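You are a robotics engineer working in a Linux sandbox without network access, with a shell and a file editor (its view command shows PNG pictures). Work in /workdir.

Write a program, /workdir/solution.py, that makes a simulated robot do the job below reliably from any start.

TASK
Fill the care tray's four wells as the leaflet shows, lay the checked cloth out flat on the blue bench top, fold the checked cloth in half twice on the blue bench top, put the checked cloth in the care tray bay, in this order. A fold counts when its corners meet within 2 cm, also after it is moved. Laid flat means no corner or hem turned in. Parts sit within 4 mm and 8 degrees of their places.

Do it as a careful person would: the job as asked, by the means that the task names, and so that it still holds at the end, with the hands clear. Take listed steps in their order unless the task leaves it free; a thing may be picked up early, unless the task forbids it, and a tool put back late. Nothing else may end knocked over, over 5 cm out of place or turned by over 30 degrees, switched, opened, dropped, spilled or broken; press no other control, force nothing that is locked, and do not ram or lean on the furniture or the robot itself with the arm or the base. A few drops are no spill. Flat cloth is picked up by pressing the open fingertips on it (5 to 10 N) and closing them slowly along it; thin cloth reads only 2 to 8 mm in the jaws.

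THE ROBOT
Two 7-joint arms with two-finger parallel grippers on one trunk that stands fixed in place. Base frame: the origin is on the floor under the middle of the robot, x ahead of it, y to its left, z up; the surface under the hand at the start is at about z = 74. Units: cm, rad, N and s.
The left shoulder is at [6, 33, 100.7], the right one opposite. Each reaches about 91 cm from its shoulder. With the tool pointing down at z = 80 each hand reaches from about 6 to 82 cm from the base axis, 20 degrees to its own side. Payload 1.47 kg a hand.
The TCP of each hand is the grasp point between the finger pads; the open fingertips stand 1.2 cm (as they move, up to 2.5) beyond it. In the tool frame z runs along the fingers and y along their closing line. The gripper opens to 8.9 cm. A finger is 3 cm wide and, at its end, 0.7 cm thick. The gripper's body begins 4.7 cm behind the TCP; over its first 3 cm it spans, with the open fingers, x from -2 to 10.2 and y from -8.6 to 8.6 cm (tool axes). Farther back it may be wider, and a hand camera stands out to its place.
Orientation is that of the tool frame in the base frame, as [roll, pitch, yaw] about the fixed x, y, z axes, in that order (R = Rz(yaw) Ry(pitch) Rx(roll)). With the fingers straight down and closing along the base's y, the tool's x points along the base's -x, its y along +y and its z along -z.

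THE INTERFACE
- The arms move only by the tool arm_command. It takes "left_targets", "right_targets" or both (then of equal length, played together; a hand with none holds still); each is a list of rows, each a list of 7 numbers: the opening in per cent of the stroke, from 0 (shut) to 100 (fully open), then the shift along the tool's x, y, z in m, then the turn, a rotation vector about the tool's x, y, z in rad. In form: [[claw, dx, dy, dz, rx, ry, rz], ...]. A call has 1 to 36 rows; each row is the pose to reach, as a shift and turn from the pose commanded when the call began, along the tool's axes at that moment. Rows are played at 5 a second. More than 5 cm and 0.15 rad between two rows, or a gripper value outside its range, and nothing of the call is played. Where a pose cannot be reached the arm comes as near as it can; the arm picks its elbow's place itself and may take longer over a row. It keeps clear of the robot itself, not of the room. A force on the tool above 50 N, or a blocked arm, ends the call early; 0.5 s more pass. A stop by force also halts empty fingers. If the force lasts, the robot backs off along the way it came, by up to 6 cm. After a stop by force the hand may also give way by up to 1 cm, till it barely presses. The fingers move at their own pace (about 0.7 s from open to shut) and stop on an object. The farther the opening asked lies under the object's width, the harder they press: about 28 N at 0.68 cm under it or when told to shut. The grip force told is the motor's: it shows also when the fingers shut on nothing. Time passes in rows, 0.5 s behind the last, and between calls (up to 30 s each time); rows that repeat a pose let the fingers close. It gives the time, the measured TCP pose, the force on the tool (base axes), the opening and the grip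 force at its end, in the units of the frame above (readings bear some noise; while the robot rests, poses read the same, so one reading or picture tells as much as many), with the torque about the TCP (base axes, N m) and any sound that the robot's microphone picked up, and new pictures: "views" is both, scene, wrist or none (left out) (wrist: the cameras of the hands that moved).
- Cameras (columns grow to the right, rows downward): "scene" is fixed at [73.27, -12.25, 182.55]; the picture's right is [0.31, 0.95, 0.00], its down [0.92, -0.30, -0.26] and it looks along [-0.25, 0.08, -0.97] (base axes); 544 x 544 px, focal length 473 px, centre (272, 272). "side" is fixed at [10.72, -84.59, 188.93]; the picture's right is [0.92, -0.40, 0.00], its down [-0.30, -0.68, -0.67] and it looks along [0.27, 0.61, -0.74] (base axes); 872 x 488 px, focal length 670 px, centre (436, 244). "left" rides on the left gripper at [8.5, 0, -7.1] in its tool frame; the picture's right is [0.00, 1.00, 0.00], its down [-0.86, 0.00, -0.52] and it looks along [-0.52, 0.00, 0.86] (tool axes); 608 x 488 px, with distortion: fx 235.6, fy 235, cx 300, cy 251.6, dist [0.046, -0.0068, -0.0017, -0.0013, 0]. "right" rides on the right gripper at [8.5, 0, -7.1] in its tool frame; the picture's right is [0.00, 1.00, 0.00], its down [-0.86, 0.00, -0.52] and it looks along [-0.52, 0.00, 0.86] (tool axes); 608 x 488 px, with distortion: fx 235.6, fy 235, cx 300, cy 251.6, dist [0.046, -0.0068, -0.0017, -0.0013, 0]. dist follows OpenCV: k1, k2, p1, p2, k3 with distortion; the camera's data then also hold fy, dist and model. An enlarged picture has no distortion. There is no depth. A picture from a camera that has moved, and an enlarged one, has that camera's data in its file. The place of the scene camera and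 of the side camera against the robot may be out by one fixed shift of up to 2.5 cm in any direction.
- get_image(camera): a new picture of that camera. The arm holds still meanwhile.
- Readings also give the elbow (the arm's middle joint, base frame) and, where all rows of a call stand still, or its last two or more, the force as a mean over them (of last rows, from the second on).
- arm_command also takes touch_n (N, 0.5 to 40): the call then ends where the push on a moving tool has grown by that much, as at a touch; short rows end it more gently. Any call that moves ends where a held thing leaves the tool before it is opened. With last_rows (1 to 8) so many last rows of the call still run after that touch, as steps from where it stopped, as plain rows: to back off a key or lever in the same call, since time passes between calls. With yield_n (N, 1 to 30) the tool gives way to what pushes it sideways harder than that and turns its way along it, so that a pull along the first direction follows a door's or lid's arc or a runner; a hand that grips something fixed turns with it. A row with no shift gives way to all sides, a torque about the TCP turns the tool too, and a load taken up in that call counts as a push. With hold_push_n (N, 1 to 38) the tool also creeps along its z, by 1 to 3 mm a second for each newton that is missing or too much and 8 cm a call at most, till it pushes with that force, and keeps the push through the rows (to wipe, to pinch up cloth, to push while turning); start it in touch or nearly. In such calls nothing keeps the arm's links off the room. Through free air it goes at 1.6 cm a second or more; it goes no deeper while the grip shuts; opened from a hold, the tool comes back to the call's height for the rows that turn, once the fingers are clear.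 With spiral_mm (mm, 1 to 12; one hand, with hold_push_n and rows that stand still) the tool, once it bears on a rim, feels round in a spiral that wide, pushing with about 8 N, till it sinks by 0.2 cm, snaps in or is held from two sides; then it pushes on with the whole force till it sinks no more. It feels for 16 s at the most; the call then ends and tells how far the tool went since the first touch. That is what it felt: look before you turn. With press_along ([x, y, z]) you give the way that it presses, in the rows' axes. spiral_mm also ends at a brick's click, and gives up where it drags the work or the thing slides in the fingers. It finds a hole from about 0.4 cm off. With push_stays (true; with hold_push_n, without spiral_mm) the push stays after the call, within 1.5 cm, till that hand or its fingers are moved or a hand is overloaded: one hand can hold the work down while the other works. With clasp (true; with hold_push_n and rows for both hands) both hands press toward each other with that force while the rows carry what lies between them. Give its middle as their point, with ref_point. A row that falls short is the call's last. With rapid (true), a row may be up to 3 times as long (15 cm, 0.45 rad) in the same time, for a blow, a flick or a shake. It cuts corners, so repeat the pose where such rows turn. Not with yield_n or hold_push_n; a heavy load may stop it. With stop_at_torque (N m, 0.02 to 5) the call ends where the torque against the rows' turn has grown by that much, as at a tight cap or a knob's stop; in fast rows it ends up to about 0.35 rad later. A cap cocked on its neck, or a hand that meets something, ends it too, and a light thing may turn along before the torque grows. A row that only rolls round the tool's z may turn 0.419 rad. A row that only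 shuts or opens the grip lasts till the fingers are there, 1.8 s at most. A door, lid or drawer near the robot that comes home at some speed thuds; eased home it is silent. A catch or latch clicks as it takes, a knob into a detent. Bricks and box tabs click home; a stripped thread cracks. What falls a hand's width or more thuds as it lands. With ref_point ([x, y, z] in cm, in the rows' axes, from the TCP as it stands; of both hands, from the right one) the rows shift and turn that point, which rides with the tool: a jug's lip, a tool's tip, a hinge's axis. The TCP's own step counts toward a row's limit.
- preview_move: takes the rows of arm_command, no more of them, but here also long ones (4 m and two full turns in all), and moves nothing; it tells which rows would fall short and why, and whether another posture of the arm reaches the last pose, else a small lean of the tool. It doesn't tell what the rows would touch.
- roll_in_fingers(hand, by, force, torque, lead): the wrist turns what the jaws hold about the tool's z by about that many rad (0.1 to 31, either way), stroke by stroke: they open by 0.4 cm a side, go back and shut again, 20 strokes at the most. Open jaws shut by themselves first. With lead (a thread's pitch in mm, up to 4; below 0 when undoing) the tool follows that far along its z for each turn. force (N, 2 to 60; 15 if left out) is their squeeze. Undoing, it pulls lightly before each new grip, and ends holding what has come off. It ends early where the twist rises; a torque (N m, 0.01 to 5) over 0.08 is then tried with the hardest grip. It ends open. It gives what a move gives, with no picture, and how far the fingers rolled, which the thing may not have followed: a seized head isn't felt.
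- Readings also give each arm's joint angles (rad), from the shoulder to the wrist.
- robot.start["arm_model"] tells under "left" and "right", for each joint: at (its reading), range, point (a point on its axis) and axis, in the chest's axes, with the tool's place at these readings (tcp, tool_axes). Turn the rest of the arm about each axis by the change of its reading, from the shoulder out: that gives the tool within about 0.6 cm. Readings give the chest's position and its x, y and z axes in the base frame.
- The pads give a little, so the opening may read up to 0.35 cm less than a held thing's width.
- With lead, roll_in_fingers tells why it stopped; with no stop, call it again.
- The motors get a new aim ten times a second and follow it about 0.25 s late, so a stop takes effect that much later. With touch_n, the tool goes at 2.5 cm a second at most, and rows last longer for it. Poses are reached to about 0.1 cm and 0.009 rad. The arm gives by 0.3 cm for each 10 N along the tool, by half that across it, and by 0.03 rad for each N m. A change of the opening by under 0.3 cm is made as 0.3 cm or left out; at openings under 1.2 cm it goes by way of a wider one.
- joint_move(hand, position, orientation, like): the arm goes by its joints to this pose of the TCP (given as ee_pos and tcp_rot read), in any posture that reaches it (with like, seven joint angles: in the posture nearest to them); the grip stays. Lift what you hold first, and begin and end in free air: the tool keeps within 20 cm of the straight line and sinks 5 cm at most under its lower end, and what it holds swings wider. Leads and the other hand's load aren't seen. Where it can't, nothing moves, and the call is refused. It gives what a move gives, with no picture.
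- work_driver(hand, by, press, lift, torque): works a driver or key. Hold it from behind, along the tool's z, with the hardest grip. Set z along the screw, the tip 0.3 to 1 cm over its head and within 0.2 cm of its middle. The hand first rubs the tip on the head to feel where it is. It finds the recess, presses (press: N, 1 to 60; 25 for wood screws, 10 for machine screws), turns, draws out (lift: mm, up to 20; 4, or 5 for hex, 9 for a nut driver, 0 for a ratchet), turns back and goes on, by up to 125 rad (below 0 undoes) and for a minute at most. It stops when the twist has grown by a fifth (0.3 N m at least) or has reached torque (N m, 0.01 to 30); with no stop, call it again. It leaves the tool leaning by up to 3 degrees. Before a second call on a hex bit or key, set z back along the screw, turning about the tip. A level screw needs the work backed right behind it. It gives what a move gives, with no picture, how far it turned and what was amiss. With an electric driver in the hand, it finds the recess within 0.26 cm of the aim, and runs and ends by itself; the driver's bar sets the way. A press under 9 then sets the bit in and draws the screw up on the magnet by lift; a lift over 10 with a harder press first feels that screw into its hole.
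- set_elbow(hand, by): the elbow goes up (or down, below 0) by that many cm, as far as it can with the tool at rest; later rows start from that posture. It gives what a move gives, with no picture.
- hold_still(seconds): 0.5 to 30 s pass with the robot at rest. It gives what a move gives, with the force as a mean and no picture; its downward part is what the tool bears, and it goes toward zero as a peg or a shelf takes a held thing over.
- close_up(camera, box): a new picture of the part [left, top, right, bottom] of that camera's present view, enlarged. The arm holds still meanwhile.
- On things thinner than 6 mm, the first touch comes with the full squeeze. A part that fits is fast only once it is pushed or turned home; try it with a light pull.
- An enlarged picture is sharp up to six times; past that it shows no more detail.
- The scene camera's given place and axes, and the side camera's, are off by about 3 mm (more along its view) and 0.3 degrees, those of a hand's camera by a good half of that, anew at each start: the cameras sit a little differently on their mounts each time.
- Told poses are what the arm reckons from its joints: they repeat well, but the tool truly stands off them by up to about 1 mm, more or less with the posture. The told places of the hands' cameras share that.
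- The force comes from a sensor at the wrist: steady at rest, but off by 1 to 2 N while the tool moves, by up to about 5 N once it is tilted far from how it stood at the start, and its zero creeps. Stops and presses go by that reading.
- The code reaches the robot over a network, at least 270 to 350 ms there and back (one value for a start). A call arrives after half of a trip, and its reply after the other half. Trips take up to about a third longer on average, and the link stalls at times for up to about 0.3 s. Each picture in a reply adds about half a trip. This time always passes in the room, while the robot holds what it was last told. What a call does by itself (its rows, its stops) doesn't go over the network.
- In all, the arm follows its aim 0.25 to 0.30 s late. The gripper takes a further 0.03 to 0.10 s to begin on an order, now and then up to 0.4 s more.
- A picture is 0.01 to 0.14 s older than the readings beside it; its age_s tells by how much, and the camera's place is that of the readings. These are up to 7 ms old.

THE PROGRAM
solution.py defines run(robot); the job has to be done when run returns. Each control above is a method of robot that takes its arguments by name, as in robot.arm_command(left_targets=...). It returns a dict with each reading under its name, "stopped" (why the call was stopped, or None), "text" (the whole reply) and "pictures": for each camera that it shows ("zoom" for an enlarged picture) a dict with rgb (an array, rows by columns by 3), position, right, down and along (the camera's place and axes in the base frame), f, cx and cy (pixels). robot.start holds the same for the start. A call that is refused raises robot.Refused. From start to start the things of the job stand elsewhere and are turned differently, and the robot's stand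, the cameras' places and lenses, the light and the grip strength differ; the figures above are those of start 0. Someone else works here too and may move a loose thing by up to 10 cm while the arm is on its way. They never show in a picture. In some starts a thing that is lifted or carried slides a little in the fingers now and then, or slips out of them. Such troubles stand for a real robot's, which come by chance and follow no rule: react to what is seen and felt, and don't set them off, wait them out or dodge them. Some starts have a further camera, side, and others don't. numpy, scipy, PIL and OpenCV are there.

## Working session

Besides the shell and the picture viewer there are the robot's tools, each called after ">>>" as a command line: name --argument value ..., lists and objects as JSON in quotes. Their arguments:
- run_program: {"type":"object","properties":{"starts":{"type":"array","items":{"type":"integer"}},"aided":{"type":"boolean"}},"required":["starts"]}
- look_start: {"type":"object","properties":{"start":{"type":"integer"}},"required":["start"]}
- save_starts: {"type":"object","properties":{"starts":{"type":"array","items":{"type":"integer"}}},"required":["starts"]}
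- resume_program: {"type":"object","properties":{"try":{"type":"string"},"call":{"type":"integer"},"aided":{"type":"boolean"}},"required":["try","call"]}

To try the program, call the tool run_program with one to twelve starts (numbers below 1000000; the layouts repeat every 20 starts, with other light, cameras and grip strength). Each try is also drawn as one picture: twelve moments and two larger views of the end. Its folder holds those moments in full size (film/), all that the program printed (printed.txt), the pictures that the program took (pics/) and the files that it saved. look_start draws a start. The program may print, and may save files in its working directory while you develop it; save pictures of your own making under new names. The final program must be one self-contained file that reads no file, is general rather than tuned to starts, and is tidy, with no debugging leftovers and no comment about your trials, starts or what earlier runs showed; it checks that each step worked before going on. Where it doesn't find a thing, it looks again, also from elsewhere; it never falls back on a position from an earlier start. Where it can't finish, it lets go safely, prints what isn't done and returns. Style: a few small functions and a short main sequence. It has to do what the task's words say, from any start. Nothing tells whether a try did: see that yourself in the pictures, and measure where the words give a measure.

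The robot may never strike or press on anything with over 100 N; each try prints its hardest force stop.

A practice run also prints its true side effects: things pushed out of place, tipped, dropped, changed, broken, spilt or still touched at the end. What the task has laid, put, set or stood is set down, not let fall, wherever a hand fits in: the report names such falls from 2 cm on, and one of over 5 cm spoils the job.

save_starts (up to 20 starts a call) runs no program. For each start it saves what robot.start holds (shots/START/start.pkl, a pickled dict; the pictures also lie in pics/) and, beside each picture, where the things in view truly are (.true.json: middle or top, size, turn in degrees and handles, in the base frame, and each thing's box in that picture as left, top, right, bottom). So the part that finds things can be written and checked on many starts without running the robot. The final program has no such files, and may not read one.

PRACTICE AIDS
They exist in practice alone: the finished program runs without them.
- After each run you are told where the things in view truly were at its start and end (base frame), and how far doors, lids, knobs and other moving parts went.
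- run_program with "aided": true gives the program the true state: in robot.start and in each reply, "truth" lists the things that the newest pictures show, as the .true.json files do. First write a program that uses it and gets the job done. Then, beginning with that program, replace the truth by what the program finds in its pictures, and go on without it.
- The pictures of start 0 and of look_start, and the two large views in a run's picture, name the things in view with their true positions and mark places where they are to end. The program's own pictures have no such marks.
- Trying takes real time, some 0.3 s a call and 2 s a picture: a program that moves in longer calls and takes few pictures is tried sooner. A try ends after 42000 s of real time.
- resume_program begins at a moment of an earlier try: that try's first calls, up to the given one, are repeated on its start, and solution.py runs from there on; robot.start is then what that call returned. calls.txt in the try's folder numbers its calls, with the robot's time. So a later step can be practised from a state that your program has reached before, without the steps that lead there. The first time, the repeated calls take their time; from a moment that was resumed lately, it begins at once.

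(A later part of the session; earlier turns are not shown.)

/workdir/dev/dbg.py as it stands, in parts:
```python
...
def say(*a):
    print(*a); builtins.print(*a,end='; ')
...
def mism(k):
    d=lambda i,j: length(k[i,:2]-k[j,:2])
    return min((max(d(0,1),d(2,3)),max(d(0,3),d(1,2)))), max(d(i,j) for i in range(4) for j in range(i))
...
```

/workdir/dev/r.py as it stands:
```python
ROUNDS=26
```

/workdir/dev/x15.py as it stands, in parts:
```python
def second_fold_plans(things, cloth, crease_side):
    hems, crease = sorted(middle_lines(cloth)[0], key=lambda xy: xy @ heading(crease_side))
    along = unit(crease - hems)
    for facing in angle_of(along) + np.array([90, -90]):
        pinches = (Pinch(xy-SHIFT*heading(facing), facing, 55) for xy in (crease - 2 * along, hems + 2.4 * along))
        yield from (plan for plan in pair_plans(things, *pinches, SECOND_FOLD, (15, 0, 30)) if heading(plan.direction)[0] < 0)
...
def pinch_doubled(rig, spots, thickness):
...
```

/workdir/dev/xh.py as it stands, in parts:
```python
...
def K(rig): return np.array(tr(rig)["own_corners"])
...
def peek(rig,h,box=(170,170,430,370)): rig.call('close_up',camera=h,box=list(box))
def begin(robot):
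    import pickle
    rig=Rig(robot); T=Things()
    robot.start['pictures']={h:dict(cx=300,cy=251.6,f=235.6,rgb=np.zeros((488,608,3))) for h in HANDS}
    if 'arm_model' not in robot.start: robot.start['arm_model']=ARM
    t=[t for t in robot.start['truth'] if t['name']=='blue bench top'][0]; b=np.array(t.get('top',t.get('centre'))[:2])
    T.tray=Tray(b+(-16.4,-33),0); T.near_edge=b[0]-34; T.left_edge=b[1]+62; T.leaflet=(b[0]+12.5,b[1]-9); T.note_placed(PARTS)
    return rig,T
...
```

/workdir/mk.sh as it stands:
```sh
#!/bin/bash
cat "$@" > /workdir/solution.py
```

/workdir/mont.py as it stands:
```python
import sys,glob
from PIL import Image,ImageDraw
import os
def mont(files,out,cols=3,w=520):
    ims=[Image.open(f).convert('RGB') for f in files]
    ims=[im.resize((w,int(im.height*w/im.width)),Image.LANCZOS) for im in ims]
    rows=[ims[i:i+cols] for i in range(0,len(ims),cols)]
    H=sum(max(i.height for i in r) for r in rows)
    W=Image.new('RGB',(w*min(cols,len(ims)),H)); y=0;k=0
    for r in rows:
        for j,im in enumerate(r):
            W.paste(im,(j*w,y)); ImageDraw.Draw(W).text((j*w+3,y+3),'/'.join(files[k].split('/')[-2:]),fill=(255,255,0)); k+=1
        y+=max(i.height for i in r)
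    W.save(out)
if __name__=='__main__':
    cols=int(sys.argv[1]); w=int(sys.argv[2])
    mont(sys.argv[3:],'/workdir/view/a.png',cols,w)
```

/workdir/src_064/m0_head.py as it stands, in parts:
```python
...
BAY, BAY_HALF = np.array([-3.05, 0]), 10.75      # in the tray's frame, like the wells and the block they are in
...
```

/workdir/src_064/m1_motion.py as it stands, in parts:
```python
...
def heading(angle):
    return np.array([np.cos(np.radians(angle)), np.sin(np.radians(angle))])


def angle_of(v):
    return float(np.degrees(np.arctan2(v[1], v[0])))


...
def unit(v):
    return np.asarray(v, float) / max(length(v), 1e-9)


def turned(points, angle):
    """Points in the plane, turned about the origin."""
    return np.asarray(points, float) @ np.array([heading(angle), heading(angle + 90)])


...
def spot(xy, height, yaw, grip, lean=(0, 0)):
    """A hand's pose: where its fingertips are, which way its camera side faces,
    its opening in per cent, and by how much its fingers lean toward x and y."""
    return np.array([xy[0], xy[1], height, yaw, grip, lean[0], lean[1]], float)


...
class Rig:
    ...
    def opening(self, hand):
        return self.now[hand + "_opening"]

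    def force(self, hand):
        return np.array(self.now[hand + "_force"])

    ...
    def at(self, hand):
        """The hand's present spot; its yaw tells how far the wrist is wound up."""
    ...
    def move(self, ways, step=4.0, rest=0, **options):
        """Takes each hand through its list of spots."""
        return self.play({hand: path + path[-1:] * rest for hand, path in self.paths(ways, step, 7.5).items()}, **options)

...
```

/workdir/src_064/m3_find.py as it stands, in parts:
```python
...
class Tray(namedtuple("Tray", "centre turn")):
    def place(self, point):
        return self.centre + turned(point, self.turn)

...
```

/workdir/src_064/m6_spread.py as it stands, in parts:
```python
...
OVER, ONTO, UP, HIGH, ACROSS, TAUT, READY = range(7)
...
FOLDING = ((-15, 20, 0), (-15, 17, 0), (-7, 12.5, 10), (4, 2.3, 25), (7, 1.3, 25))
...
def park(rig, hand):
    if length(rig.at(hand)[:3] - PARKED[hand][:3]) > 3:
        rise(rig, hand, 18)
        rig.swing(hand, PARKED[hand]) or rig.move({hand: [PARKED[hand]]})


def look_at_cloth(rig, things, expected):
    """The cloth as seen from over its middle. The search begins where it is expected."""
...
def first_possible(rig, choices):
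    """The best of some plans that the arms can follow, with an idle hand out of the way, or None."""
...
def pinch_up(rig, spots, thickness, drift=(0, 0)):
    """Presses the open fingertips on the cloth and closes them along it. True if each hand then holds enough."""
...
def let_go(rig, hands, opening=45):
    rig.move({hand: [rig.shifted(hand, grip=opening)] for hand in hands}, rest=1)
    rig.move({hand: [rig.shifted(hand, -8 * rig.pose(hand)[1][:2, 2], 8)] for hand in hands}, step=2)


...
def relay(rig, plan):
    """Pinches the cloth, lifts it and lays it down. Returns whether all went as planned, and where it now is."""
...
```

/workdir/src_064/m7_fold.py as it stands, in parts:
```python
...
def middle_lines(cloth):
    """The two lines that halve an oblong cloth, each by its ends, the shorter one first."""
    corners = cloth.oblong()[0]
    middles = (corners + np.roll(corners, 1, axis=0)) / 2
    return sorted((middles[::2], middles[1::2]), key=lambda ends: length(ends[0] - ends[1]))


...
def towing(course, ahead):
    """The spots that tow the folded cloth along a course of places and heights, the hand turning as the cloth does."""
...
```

>>> resume_program --try "064_start81" --call 247 --aided true

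```text
start 81: the program ran to its end; ended at 682 s after 40 calls; force stops 0; side effects: none; picture: runs/067_start81/film.png
truly, at the start (base frame, cm): flax oil bottle middle [58.6, -4.9, 78.9], turned -87.0 degrees; wax tin middle [47.1, -9.7, 75.7], turned -107.0 degrees; scouring salt jar middle [55.4, -44.1, 77.5], turned 109.0 degrees; pot brush middle [59.6, -28.4, 77.5], turned 105.0 degrees; checked cloth middle [46.2, 34.8, 75.7], its own corners [[42.7, 39.3, 74.1], [34.9, 35.6, 74.7], [52.8, 34.6, 74.7], [55.0, 43.1, 74.1]], 28% lying open; blue bench top top [53.0, 5.0, 74.0], turned -90.0 degrees; care tray bay top [33.5, -28.0, 74.6], turned -90.0 degrees; care tray middle [36.6, -28.0, 75.4], turned -90.0 degrees; leaflet middle [75.9, -28.8, 87.3], turned -90.0 degrees
truly, at the end (base frame, cm): flax oil bottle middle [47.5, -19.7, 80.3], turned -85.0 degrees; wax tin middle [47.5, -25.2, 77.1], turned 120.0 degrees; scouring salt jar middle [47.4, -30.9, 78.9], turned 111.0 degrees; pot brush middle [47.5, -36.2, 78.9], turned 115.0 degrees; checked cloth middle [50.8, 13.8, 74.5], its own corners [[61.3, 8.9, 74.1], [60.6, 8.2, 74.1], [58.8, 6.3, 74.1], [59.8, 7.1, 74.4]], 27% lying open; blue bench top top [53.0, 5.0, 74.0], turned -90.0 degrees; care tray bay top [33.5, -28.0, 74.6], turned -90.0 degrees
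2: 52% (0.6) True [0.41, 0.88]; 
 hang [0.0, 1.5, 1.6, 0.6] [8.1, 7.8, 9.5, 9.4] [1.6, 2.2, 3.9, 3.7] 2.2; 
 L0 True [0.0, 1.0, 3.2, 1.9] [8.8, 8.4, 10.1, 9.7] [0.2, 0.1, 0.1, 0.4] 3.5; 
 hang [0.0, 1.7, 1.8, 0.5] [7.6, 8.0, 9.4, 9.2] [1.5, 2.0, 3.4, 3.7] 2.6; 
 L1 True [0.0, 0.9, 3.1, 2.0] [8.4, 8.7, 10.3, 9.6] [0.1, 0.1, 0.1, 0.3] 3.6; 
 hang [0.0, 1.1, 0.8, 0.5] [8.1, 8.0, 9.3, 9.6] [1.6, 2.2, 3.9, 3.8] 1.7; 
 L2 False [0.0, 1.3, 4.1, 1.1] [7.8, 8.0, 9.6, 9.0] [0.1, 0.1, 0.1, 0.4] 4.5; 
 hang [0.0, 1.2, 1.3, 0.3] [7.6, 8.0, 9.3, 9.3] [1.4, 1.8, 3.4, 3.7] 2.2; 
 L3 True [0.0, 0.9, 3.2, 2.0] [8.4, 8.9, 10.3, 9.8] [0.1, 0.1, 0.1, 0.4] 3.7; 
 free [0.0, 0.9, 3.1, 1.9] [8.4, 8.9, 10.2, 9.7] [0.1, 0.1, 0.1, 0.4] 3.6; 40: 27% (3.6)
```

```bash
cd /workdir
cat > dev/v.py <<'EOF'
SHIFT=0.25; SIDE1=240
COURSES=[FOLDING,
 ((-26,20,0),(-26,16,0),(-1,11,10),(9,2.3,25),(11,1.3,25)),
 ((-26,20,0),(-26,16,0),(-1,6,10),(9,2.3,25),(11,1.3,25)),
 ((-26,20,40),(-26,16,40),(-1,11,40),(9,2.3,40),(11,1.3,40)),
 ((-15,20,0),(-15,17,0),(-7,11,0),(3,11,0),(-3,11,0),(3,11,0),(9,2.3,25),(11,1.3,25)),
 ((-15,20,0),(-15,17,0),(-7,12.5,10),(0,4,25),(0,11,25),(3,4,25),(3,10,25),(9,2.3,25),(11,1.3,25))]
LIFT=3.5; Z=0.7; GRIPS=(55,30,0,0)
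EOF
./mk.sh src/m[0-7]*.py dev/dbg.py dev/r.py dev/xh.py dev/v.py dev/x15.py; sed -n 170,173p runs/064_start91/calls.txt
```

```text
170 418.5 s joint_move
171 419.6 s arm_command
172 420.0 s close_up
173 421.8 s preview_move
```

>>> resume_program --try "064_start91" --call 171 --aided true

```text
start 91: the program ran to its end; ended at 562 s after 49 calls; force stops 0; side effects: none; picture: runs/068_start91/film.png
truly, at the start (base frame, cm): flax oil bottle middle [58.4, -43.7, 78.9], turned -39.0 degrees; wax tin middle [50.7, -7.1, 75.7], turned 80.0 degrees; scouring salt jar middle [59.1, -36.5, 77.5], turned -49.0 degrees; pot brush middle [57.6, -21.6, 77.5], turned 89.0 degrees; checked cloth middle [41.1, 31.4, 75.7], its own corners [[36.4, 34.2, 74.1], [30.5, 27.9, 74.7], [46.6, 33.7, 75.7], [49.1, 41.2, 74.4]], 26% lying open; blue bench top top [53.0, 0.0, 74.0], turned -90.0 degrees; care tray bay top [33.5, -33.0, 74.6], turned -90.0 degrees; care tray middle [36.6, -33.0, 75.4], turned -90.0 degrees; leaflet middle [75.5, -29.0, 87.3], turned -90.0 degrees
truly, at the end (base frame, cm): flax oil bottle middle [47.5, -24.8, 80.3], turned -37.0 degrees; wax tin middle [47.4, -30.3, 77.1], turned 80.0 degrees; scouring salt jar middle [47.5, -35.9, 78.9], turned -45.0 degrees; pot brush middle [47.5, -41.3, 78.9], turned 77.0 degrees; checked cloth middle [43.1, 8.3, 74.5], its own corners [[49.2, 17.9, 74.1], [48.3, 18.2, 74.7], [47.3, 19.2, 74.8], [45.3, 18.3, 74.1]], 27% lying open; blue bench top top [53.0, 0.0, 74.0], turned -90.0 degrees; care tray bay top [33.5, -33.0, 74.6], turned -90.0 degrees
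4: 51% (1.4) True [0.45, 0.4]; 
 hang [1.3, 0.1, 0.0, 1.6] [-8.2, -7.8, -7.9, -9.7] [3.1, 2.9, 3.3, 4.3] 2.4; 
 L0 True [0.9, 0.0, 0.2, 3.2] [-8.8, -9.0, -9.9, -10.1] [0.1, 0.1, 0.4, 0.3] 3.4; 
 hang [2.3, 0.7, 0.0, 2.8] [-8.3, -7.6, -8.7, -9.5] [2.3, 1.9, 2.6, 3.6] 2.9; 
 L1 True [0.1, 0.0, 0.3, 2.9] [-8.9, -8.7, -9.6, -10.2] [0.1, 0.4, 0.7, 0.1] 3.3; 
 hang [2.1, 0.9, 0.0, 2.2] [-8.1, -7.5, -8.7, -9.5] [1.7, 1.6, 2.4, 3.3] 2.3; 
 L2 True [0.1, 0.0, 0.3, 3.3] [-9.0, -8.6, -9.6, -10.6] [0.1, 0.4, 0.6, 0.1] 3.9; 
 hang [3.2, 1.8, 0.0, 4.6] [-8.4, -8.3, -9.7, -8.6] [2.1, 2.3, 3.9, 2.8] 4.7; 
 L3 True [0.0, 0.0, 0.7, 2.7] [-9.0, -8.5, -9.8, -10.2] [0.1, 0.4, 0.7, 0.1] 3.1; 
 hang [1.3, 0.0, 0.3, 1.8] [-7.8, -7.8, -9.0, -9.4] [2.4, 2.7, 3.7, 4.4] 2.5; 
 L4 True [0.0, 0.2, 0.6, 4.2] [-8.8, -8.9, -9.9, -10.2] [0.1, 0.3, 0.6, 0.1] 4.4; 
 hang [1.3, 0.0, 0.4, 2.1] [-8.2, -8.2, -9.7, -9.3] [2.0, 2.9, 3.9, 4.3] 2.4; 
 L5 True [0.0, 0.8, 1.4, 3.6] [-8.3, -8.8, -10.0, -9.6] [0.1, 0.7, 0.9, 0.1] 3.8; 
 free [0.0, 0.8, 1.5, 3.7] [-8.3, -8.8, -10.0, -9.7] [0.1, 0.7, 0.8, 0.1] 3.9; 49: 27% (3.9)
```

```bash
cd /workdir
cat > dev/x16.py <<'EOF'
def run(robot):
    rig,T=begin(robot)
    cl=look_at_cloth(rig,T,K(rig)[:,:2].mean(0)+(-4,6))
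    plan=first_possible(rig,second_fold_plans(T,cl,SIDE1)); relay(rig,plan)
    def rel(tag,d):
        k=K(rig); q=turned(k[:,:2]-k[:,:2].mean(0),-d); s=rig.at('right'); say('\n',tag,s[:3],'tail',k[:,:2].mean(0),q[:,0],q[:,1],k[:,2]-74)
    rel('laid',plan.direction)
    cloth=look_at_cloth(rig,T,plan.middle); things=T; crease_side=plan.direction
    park(rig, "left")
    crease, opposite = max((ends[::way] for ends in middle_lines(cloth) for way in (1, -1)), key=lambda ends: ends[0] @ heading(crease_side))
    outward = unit(crease - opposite)
    grasp, held = spot(crease - outward, 0.9, angle_of(outward) + 90, 45, -5 * outward), crease - 3 * outward
    course = [np.r_[held, 1], np.r_[held, 4]]
    course += [np.r_[things.tray.place(BAY + (-0.3, y)), height] for y, height in ((19, 7), (2, 7), (-4, 3.1), (-6.5, 1.9))]
    rig.move({"right": [grasp + [0, 0, 15, 0, 0, 0, 0]]}); pinch_up(rig, {"right": grasp}, 0.3, -2*outward); rel('pinched',angle_of(outward))
    way=towing(course,outward)
    for i in range(0,len(way),2):
        rig.move({'right':way[i:i+2]},step=2.5); rel(i,way[min(i+1,len(way)-1)][3]-90)
    let_go(rig,['right'],30); rel('free',270)
EOF
./mk.sh src/m[0-7]*.py dev/dbg.py dev/r.py dev/xh.py dev/v.py dev/x16.py
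```

```text
(no output)
```

>>> resume_program --try "064_start91" --call 171 --aided true

```text
start 91: the program ran to its end; ended at 533 s after 48 calls; force stops 0; side effects: none; picture: runs/069_start91/film.png
truly, at the start (base frame, cm): flax oil bottle middle [58.4, -43.7, 78.9], turned -39.0 degrees; wax tin middle [50.7, -7.1, 75.7], turned 80.0 degrees; scouring salt jar middle [59.1, -36.5, 77.5], turned -49.0 degrees; pot brush middle [57.6, -21.6, 77.5], turned 89.0 degrees; checked cloth middle [41.1, 31.4, 75.7], its own corners [[36.4, 34.2, 74.1], [30.5, 27.9, 74.7], [46.6, 33.7, 75.7], [49.1, 41.2, 74.4]], 26% lying open; blue bench top top [53.0, 0.0, 74.0], turned -90.0 degrees; care tray bay top [33.5, -33.0, 74.6], turned -90.0 degrees; care tray middle [36.6, -33.0, 75.4], turned -90.0 degrees; leaflet middle [75.5, -29.0, 87.3], turned -90.0 degrees
truly, at the end (base frame, cm): flax oil bottle middle [47.5, -24.8, 80.3], turned -37.0 degrees; wax tin middle [47.4, -30.3, 77.1], turned 80.0 degrees; scouring salt jar middle [47.5, -35.9, 78.9], turned -45.0 degrees; pot brush middle [47.5, -41.3, 78.9], turned 77.0 degrees; checked cloth middle [33.3, -32.6, 75.1], its own corners [[26.5, -24.2, 74.8], [25.8, -24.2, 75.0], [25.4, -24.2, 75.2], [25.4, -24.7, 74.7]], 25% lying open; blue bench top top [53.0, 0.0, 74.0], turned -90.0 degrees; care tray bay top [33.5, -33.0, 74.6], turned -90.0 degrees; care tray middle [36.6, -33.0, 75.4], turned -90.0 degrees; leaflet middle [75.5, -29.0, 87.3], turned -90.0 degrees
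4: 51% (1.4) 
 laid [39.6, 0.3, 9.3] tail [51.4, 19.5] [-0.4, -0.4, -0.4, 1.3] [0.8, 0.2, -0.3, -0.8] [0.1, 0.2, 0.4, 0.1]; 26: 27% (2.4) 
 pinched [42.0, 7.5, 0.5] tail [52.9, 19.8] [-0.3, -0.4, -0.5, 1.2] [0.9, 0.3, -0.3, -0.9] [0.1, 0.2, 0.4, 0.1]; 
 0 [41.9, 7.5, 3.9] tail [52.1, 19.5] [-0.4, -0.4, -0.5, 1.3] [0.9, 0.3, -0.3, -0.9] [0.1, 0.2, 0.4, 0.1]; 
 2 [40.5, 3.9, 4.4] tail [47.1, 18.0] [-0.4, -0.4, -0.5, 1.3] [0.9, 0.3, -0.3, -0.9] [0.1, 0.2, 0.4, 0.1]; 
 4 [39.0, 0.3, 5.0] tail [42.4, 15.2] [-0.4, -0.5, -0.5, 1.3] [0.9, 0.3, -0.3, -0.8] [0.1, 0.2, 0.4, 0.1]; 
 6 [37.6, -3.3, 5.5] tail [38.7, 11.7] [-0.4, -0.4, -0.5, 1.3] [0.9, 0.3, -0.4, -0.8] [0.1, 0.2, 0.4, 0.1]; 
 8 [36.2, -6.8, 6.0] tail [35.7, 7.9] [-0.4, -0.4, -0.5, 1.4] [0.9, 0.3, -0.3, -0.8] [0.1, 0.2, 0.4, 0.1]; 
 10 [34.7, -10.3, 6.5] tail [33.2, 4.0] [-0.4, -0.5, -0.5, 1.3] [0.9, 0.2, -0.4, -0.7] [0.1, 0.2, 0.4, 0.1]; 
 12 [33.3, -14.0, 7.0] tail [31.0, -0.1] [-0.5, -0.5, -0.4, 1.3] [0.8, 0.3, -0.4, -0.7] [0.1, 0.2, 0.4, 0.1]; 
 14 [33.3, -17.8, 7.1] tail [28.9, -4.3] [-0.4, -0.5, -0.4, 1.4] [0.8, 0.3, -0.3, -0.8] [0.1, 0.2, 0.4, 0.1]; 
 16 [33.3, -21.6, 7.0] tail [27.6, -8.7] [-0.5, -0.4, -0.4, 1.3] [0.9, 0.3, -0.3, -0.8] [0.1, 0.2, 0.4, 0.1]; 
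 18 [33.2, -25.3, 7.0] tail [26.9, -12.1] [-0.4, -0.4, -0.4, 1.3] [0.9, 0.3, -0.3, -0.8] [0.1, 0.2, 0.4, 0.1]; 
 20 [33.2, -29.2, 7.0] tail [26.5, -15.4] [-0.3, -0.4, -0.3, 1.0] [0.9, 0.3, -0.4, -0.7] [0.1, 0.2, 0.3, 0.1]; 
 22 [33.3, -32.5, 6.0] tail [25.6, -19.0] [-0.0, 0.0, -0.4, 0.4] [0.8, 0.2, -0.5, -0.4] [0.4, 0.7, 1.2, 0.5]; 
 24 [33.2, -35.5, 4.0] tail [25.8, -22.2] [-0.0, 0.0, -0.1, 0.1] [0.7, 0.0, -0.2, -0.5] [3.1, 3.3, 3.7, 2.0]; 
 26 [33.3, -38.2, 2.5] tail [25.8, -23.3] [-0.2, -0.1, -0.2, 0.4] [0.7, 0.0, -0.4, -0.4] [0.8, 1.0, 1.2, 0.7]; 
 28 [33.2, -39.5, 1.9] tail [25.8, -24.3] [-0.1, -0.1, -0.2, 0.4] [0.7, 0.0, -0.4, -0.4] [0.8, 1.0, 1.2, 0.7]; 
 free [33.1, -42.3, 9.9] tail [25.8, -24.3] [-0.1, -0.1, -0.1, 0.4] [0.7, 0.0, -0.4, -0.4] [0.8, 1.0, 1.2, 0.7];
```

```bash
cd /workdir; ls runs/064_start91/pics | head -5; cat > dev/x17.py <<'EOF'
def run(robot):
    rig,T=begin(robot)
    cl=look_at_cloth(rig,T,K(rig)[:,:2].mean(0)+(-4,6))
    plan=first_possible(rig,second_fold_plans(T,cl,SIDE1)); ways=plan.ways; h2=list(ways)[1]
    rig.move({h:w[:1] for h,w in ways.items()})
    ok=pinch_doubled(rig,{h:w[ONTO] for h,w in ways.items()},0.33); say(ok,[rig.opening(h) for h in ways]); peek(rig,h2,(200,170,400,320))
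    rig.move({h:w[UP:READY+1] for h,w in ways.items()},step=2.5,rest=3); rel(rig,plan,'hang'); peek(rig,h2,(180,110,420,300))
    u=heading(plan.direction)
    def course(c): return {h:[spot(w[TAUT,:2]+(a+15)*u,z,w[TAUT,3],0,-l*u) for a,z,l in c] for h,w in ways.items()}
    for c in ((-11,14.7,5),(-7,12.5,10),(-4,9.7,14),(-1,7,18),(4,2.3,25),(7,1.3,25)):
        rig.move(course([c]),step=2); rel(rig,plan,c); peek(rig,h2,(60,110,540,400))
    let_go(rig,ways,30); rel(rig,plan,'free')
    for h in ways:
        if h!=h2: park(rig,h)
    s=ways[h2][-1].copy(); s[:2]+=-8*u+3*heading(s[3]); s[2]=5; s[4]=100; s[5:]=-35*heading(s[3])
    rig.move({h2:[s]}); peek(rig,h2,(60,110,540,400))
EOF
./mk.sh src/m[0-7]*.py dev/dbg.py dev/r.py dev/xh.py dev/v.py <(sed -n '/^def rel/,/^def run/p' dev/x15.py | head -2) dev/x17.py
```

```text
000_left.json
000_left.png
000_right.json
000_right.png
000_scene.json
```

>>> resume_program --try "064_start91" --call 171 --aided true

```text
start 91: the program ran to its end; ended at 495 s after 36 calls; force stops 0; side effects: none; picture: runs/070_start91/film.png
truly, at the start (base frame, cm): flax oil bottle middle [58.4, -43.7, 78.9], turned -39.0 degrees; wax tin middle [50.7, -7.1, 75.7], turned 80.0 degrees; scouring salt jar middle [59.1, -36.5, 77.5], turned -49.0 degrees; pot brush middle [57.6, -21.6, 77.5], turned 89.0 degrees; checked cloth middle [41.1, 31.4, 75.7], its own corners [[36.4, 34.2, 74.1], [30.5, 27.9, 74.7], [46.6, 33.7, 75.7], [49.1, 41.2, 74.4]], 26% lying open; blue bench top top [53.0, 0.0, 74.0], turned -90.0 degrees; care tray bay top [33.5, -33.0, 74.6], turned -90.0 degrees; care tray middle [36.6, -33.0, 75.4], turned -90.0 degrees; leaflet middle [75.5, -29.0, 87.3], turned -90.0 degrees
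truly, at the end (base frame, cm): flax oil bottle middle [47.5, -24.8, 80.3], turned -37.0 degrees; wax tin middle [47.4, -30.3, 77.1], turned 80.0 degrees; scouring salt jar middle [47.5, -35.9, 78.9], turned -45.0 degrees; pot brush middle [47.5, -41.3, 78.9], turned 77.0 degrees; checked cloth middle [47.0, 8.1, 75.2], its own corners [[49.5, 16.8, 74.2], [52.8, 16.2, 74.1], [52.1, 19.1, 74.1], [47.0, 16.7, 75.5]], 25% lying open; blue bench top top [53.0, 0.0, 74.0], turned -90.0 degrees; care tray bay top [33.5, -33.0, 74.6], turned -90.0 degrees; care tray middle [36.6, -33.0, 75.4], turned -90.0 degrees; leaflet middle [75.5, -29.0, 87.3], turned -90.0 degrees
4: 51% (1.4) True [0.35, 0.35]; 
 hang [1.3, 1.5, 0.0, 0.1] [-6.0, -5.2, -7.5, -7.3] [3.7, 2.8, 3.7, 4.8] 2.8; 
 (-11, 14.7, 5) [1.3, 1.7, 0.0, 0.3] [-6.3, -5.8, -8.6, -7.5] [1.6, 0.8, 2.0, 2.8] 3.2; 
 (-7, 12.5, 10) [3.2, 0.0, 0.6, 0.8] [-6.8, -6.0, -7.7, -7.5] [0.1, 0.1, 0.1, 0.7] 3.3; 
 (-4, 9.7, 14) [4.7, 0.7, 0.0, 5.5] [-7.2, -6.1, -7.4, -8.0] [0.3, 0.1, 0.1, 0.2] 5.6; 
 (-1, 7, 18) [5.0, 1.4, 0.0, 5.7] [-7.3, -6.3, -7.3, -7.3] [0.6, 0.3, 0.1, 1.1] 5.7; 
 (4, 2.3, 25) [4.5, 0.8, 0.0, 5.7] [-7.4, -6.5, -8.7, -7.3] [0.8, 0.1, 0.1, 1.2] 5.9; 
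 (7, 1.3, 25) [3.0, 0.0, 0.1, 5.6] [-7.1, -5.7, -8.7, -7.5] [0.3, 0.3, 0.1, 1.5] 5.9; 
 free [3.1, 0.1, 0.0, 5.5] [-7.1, -5.7, -8.7, -7.7] [0.2, 0.1, 0.1, 1.5] 5.8;
```

```bash
cd /workdir; d=$(ls -d runs/* | sort -V | tail -1); python3 mont.py 3 620 $(ls $d/pics/*zoom.png | tail -9)
```

```text
(no output)
```

View /workdir/view/a.png

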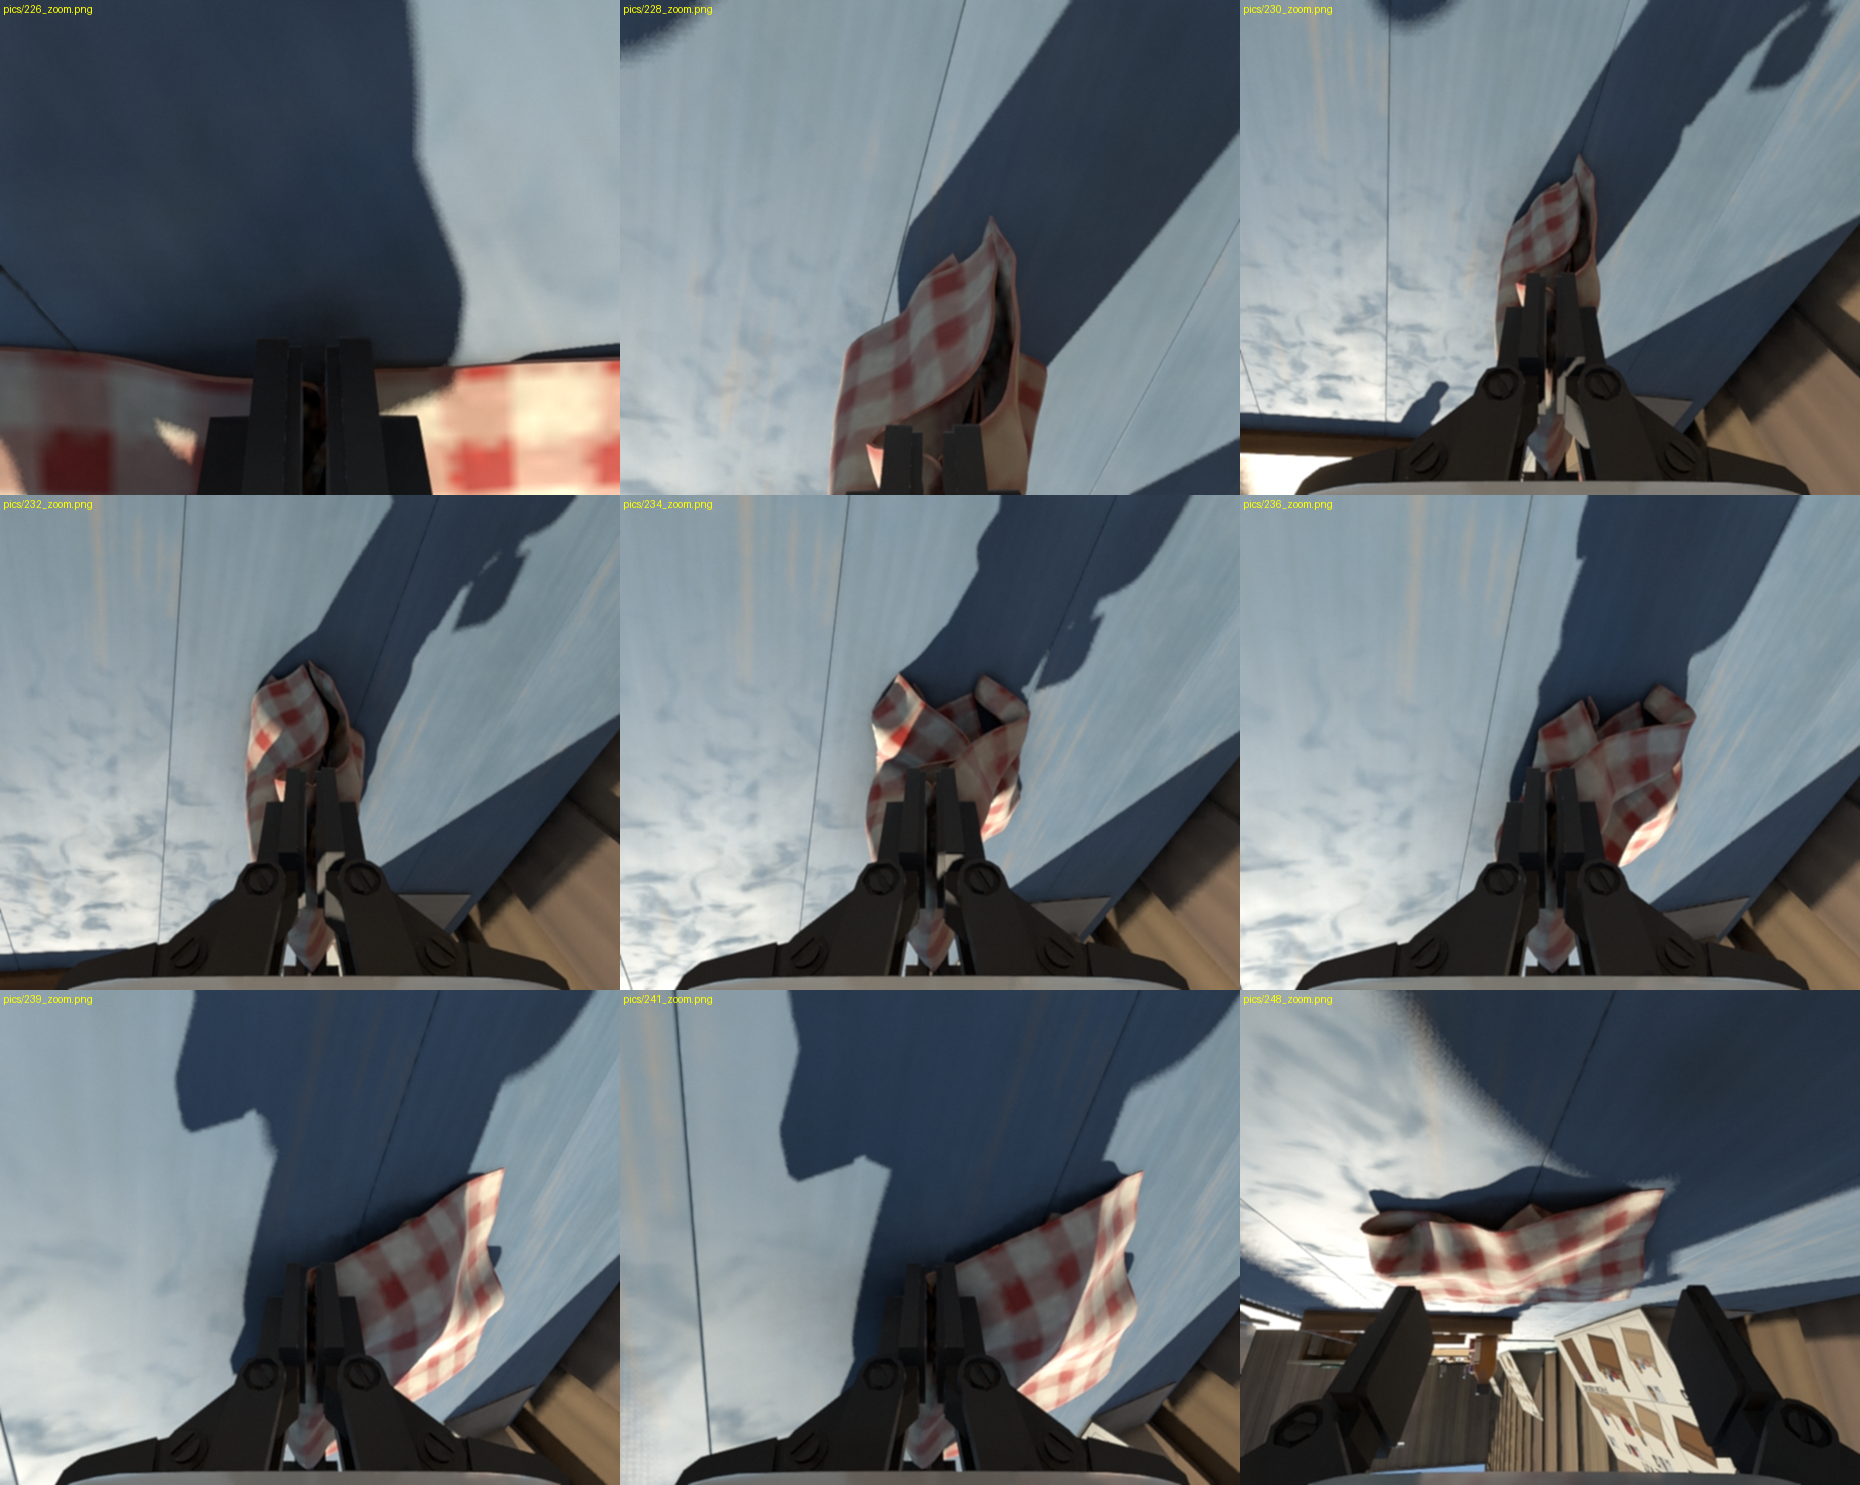

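```bash
cd /workdir
cat > dev/rel.py <<'EOF'
def rel(rig,plan,tag):
    k=K(rig); q=np.c_[turned(k[:,:2]-plan.middle,-plan.direction),k[:,2]-74]; say('\n',tag,q[:,0]-q[:,0].min(),q[:,1],q[:,2],np.round(mism(k)[1],1))
EOF
cat > dev/x18.py <<'EOF'
def run(robot):
    rig,T=begin(robot)
    cl=look_at_cloth(rig,T,K(rig)[:,:2].mean(0)+(-4,6))
    plan=first_possible(rig,second_fold_plans(T,cl,SIDE1)); ways=plan.ways; h1,h2=ways
    rig.move({h:w[:1] for h,w in ways.items()})
    ok=pinch_doubled(rig,{h:w[ONTO] for h,w in ways.items()},0.33); say(ok,[rig.opening(h) for h in ways]); peek(rig,h2,(200,170,400,320))
    rig.move({h:w[UP:READY+1] for h,w in ways.items()},step=2.5,rest=3)
    u=heading(plan.direction); v=unit(ways[h2][TAUT,:2]-ways[h1][TAUT,:2])
    def course(c,w0): return {h:[spot(w[TAUT,:2]+(a+15)*u+v*w0/2*(1 if h==h2 else -1),z,w[TAUT,3],0,-l*u) for a,z,l in c] for h,w in ways.items()}
    for w0 in WIDE:
        rig.move(course([(-15,17,0)],w0),step=0.3,rest=4); rel(rig,plan,'w%.1f F%.1f'%(w0,(rig.force(h1)-rig.force(h2))[:2]@v/2)); peek(rig,h2,(180,110,420,300))
    for i,c in enumerate(COURSES):
        rig.move(course(c[:2],w0),step=3,rest=3); rel(rig,plan,'hang')
        ok=rig.move(course(c[2:],w0),step=2); rel(rig,plan,'L%d %s'%(i,ok))
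        if i<len(COURSES)-1: rig.move(course([(0,14,c[-1][2]),(-4,20,c[-1][2]/2)],w0),step=3)
    let_go(rig,ways,30); rel(rig,plan,'free'); look_at_cloth(rig,T,plan.middle)
EOF
cat > dev/v.py <<'EOF'
SIDE1=240; WIDE=(0,0.6,1.2,1.8)
COURSES=[FOLDING, ((-26,20,0),(-26,16,0),(-1,6,10),(9,2.3,25),(11,1.3,25)), FOLDING]
EOF
./mk.sh src/m[0-7]*.py dev/dbg.py dev/r.py dev/xh.py dev/v.py dev/rel.py dev/x18.py
```

```text
(no output)
```

>>> resume_program --try "064_start91" --call 171 --aided true

```text
start 91: the program ran to its end; ended at 526 s after 41 calls; force stops 0; side effects: none; picture: runs/071_start91/film.png
truly, at the start (base frame, cm): flax oil bottle middle [58.4, -43.7, 78.9], turned -39.0 degrees; wax tin middle [50.7, -7.1, 75.7], turned 80.0 degrees; scouring salt jar middle [59.1, -36.5, 77.5], turned -49.0 degrees; pot brush middle [57.6, -21.6, 77.5], turned 89.0 degrees; checked cloth middle [41.1, 31.4, 75.7], its own corners [[36.4, 34.2, 74.1], [30.5, 27.9, 74.7], [46.6, 33.7, 75.7], [49.1, 41.2, 74.4]], 26% lying open; blue bench top top [53.0, 0.0, 74.0], turned -90.0 degrees; care tray bay top [33.5, -33.0, 74.6], turned -90.0 degrees; care tray middle [36.6, -33.0, 75.4], turned -90.0 degrees; leaflet middle [75.5, -29.0, 87.3], turned -90.0 degrees
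truly, at the end (base frame, cm): flax oil bottle middle [47.5, -24.8, 80.3], turned -37.0 degrees; wax tin middle [47.4, -30.3, 77.1], turned 80.0 degrees; scouring salt jar middle [47.5, -35.9, 78.9], turned -45.0 degrees; pot brush middle [47.5, -41.3, 78.9], turned 77.0 degrees; checked cloth middle [47.1, 8.1, 74.5], its own corners [[53.0, 17.9, 74.1], [53.2, 18.0, 74.4], [51.3, 19.0, 74.3], [48.9, 18.5, 74.1]], 27% lying open; blue bench top top [53.0, 0.0, 74.0], turned -90.0 degrees; care tray bay top [33.5, -33.0, 74.6], turned -90.0 degrees
4: 51% (1.4) True [0.4, 0.8]; 
 w0.0 F0.2 [1.4, 0.0, 0.0, 1.8] [-7.1, -7.5, -8.4, -8.5] [1.9, 1.9, 3.2, 4.1] 2.1; 
 w0.6 F1.4 [1.7, 0.1, 0.0, 1.7] [-7.3, -7.8, -8.6, -8.8] [1.8, 1.8, 3.1, 4.0] 2.1; 
 w1.2 F4.6 [1.1, 0.1, 0.0, 1.6] [-7.5, -7.8, -8.6, -8.9] [1.9, 1.9, 3.2, 4.0] 1.8; 
 w1.8 F8.8 [1.4, 0.1, 0.0, 1.5] [-7.6, -8.0, -8.9, -9.1] [1.8, 1.8, 3.2, 4.0] 1.9; 
 hang [1.8, 0.2, 0.0, 1.3] [-7.5, -7.9, -8.9, -9.1] [1.8, 1.8, 3.1, 3.9] 2.3; 
 L0 True [0.2, 0.0, 1.0, 4.1] [-8.1, -8.7, -9.8, -10.1] [0.1, 0.3, 0.4, 0.1] 4.4; 
 hang [1.5, 0.4, 0.0, 0.7] [-7.9, -7.6, -8.8, -9.0] [0.8, 0.6, 2.0, 2.8] 1.8; 
 L1 True [0.3, 0.0, 1.3, 4.1] [-8.6, -8.4, -9.7, -10.4] [0.1, 0.4, 0.4, 0.1] 4.6; 
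 hang [1.0, 0.1, 0.0, 1.1] [-7.8, -7.7, -8.9, -9.2] [1.5, 1.5, 3.0, 3.7] 1.8; 
 L2 True [0.2, 0.0, 1.5, 4.0] [-8.6, -8.6, -10.1, -10.2] [0.1, 0.4, 0.3, 0.1] 4.3; 
 free [0.2, 0.0, 1.6, 4.0] [-7.3, -7.3, -8.8, -8.9] [0.1, 0.4, 0.3, 0.1] 4.3; 41: 27% (4.3)
```

```bash
cd /workdir; d=$(ls -d runs/* | sort -V | tail -1); python3 mont.py 3 450 $(ls $d/pics/*zoom.png | tail -6)
```

```text
(no output)
```

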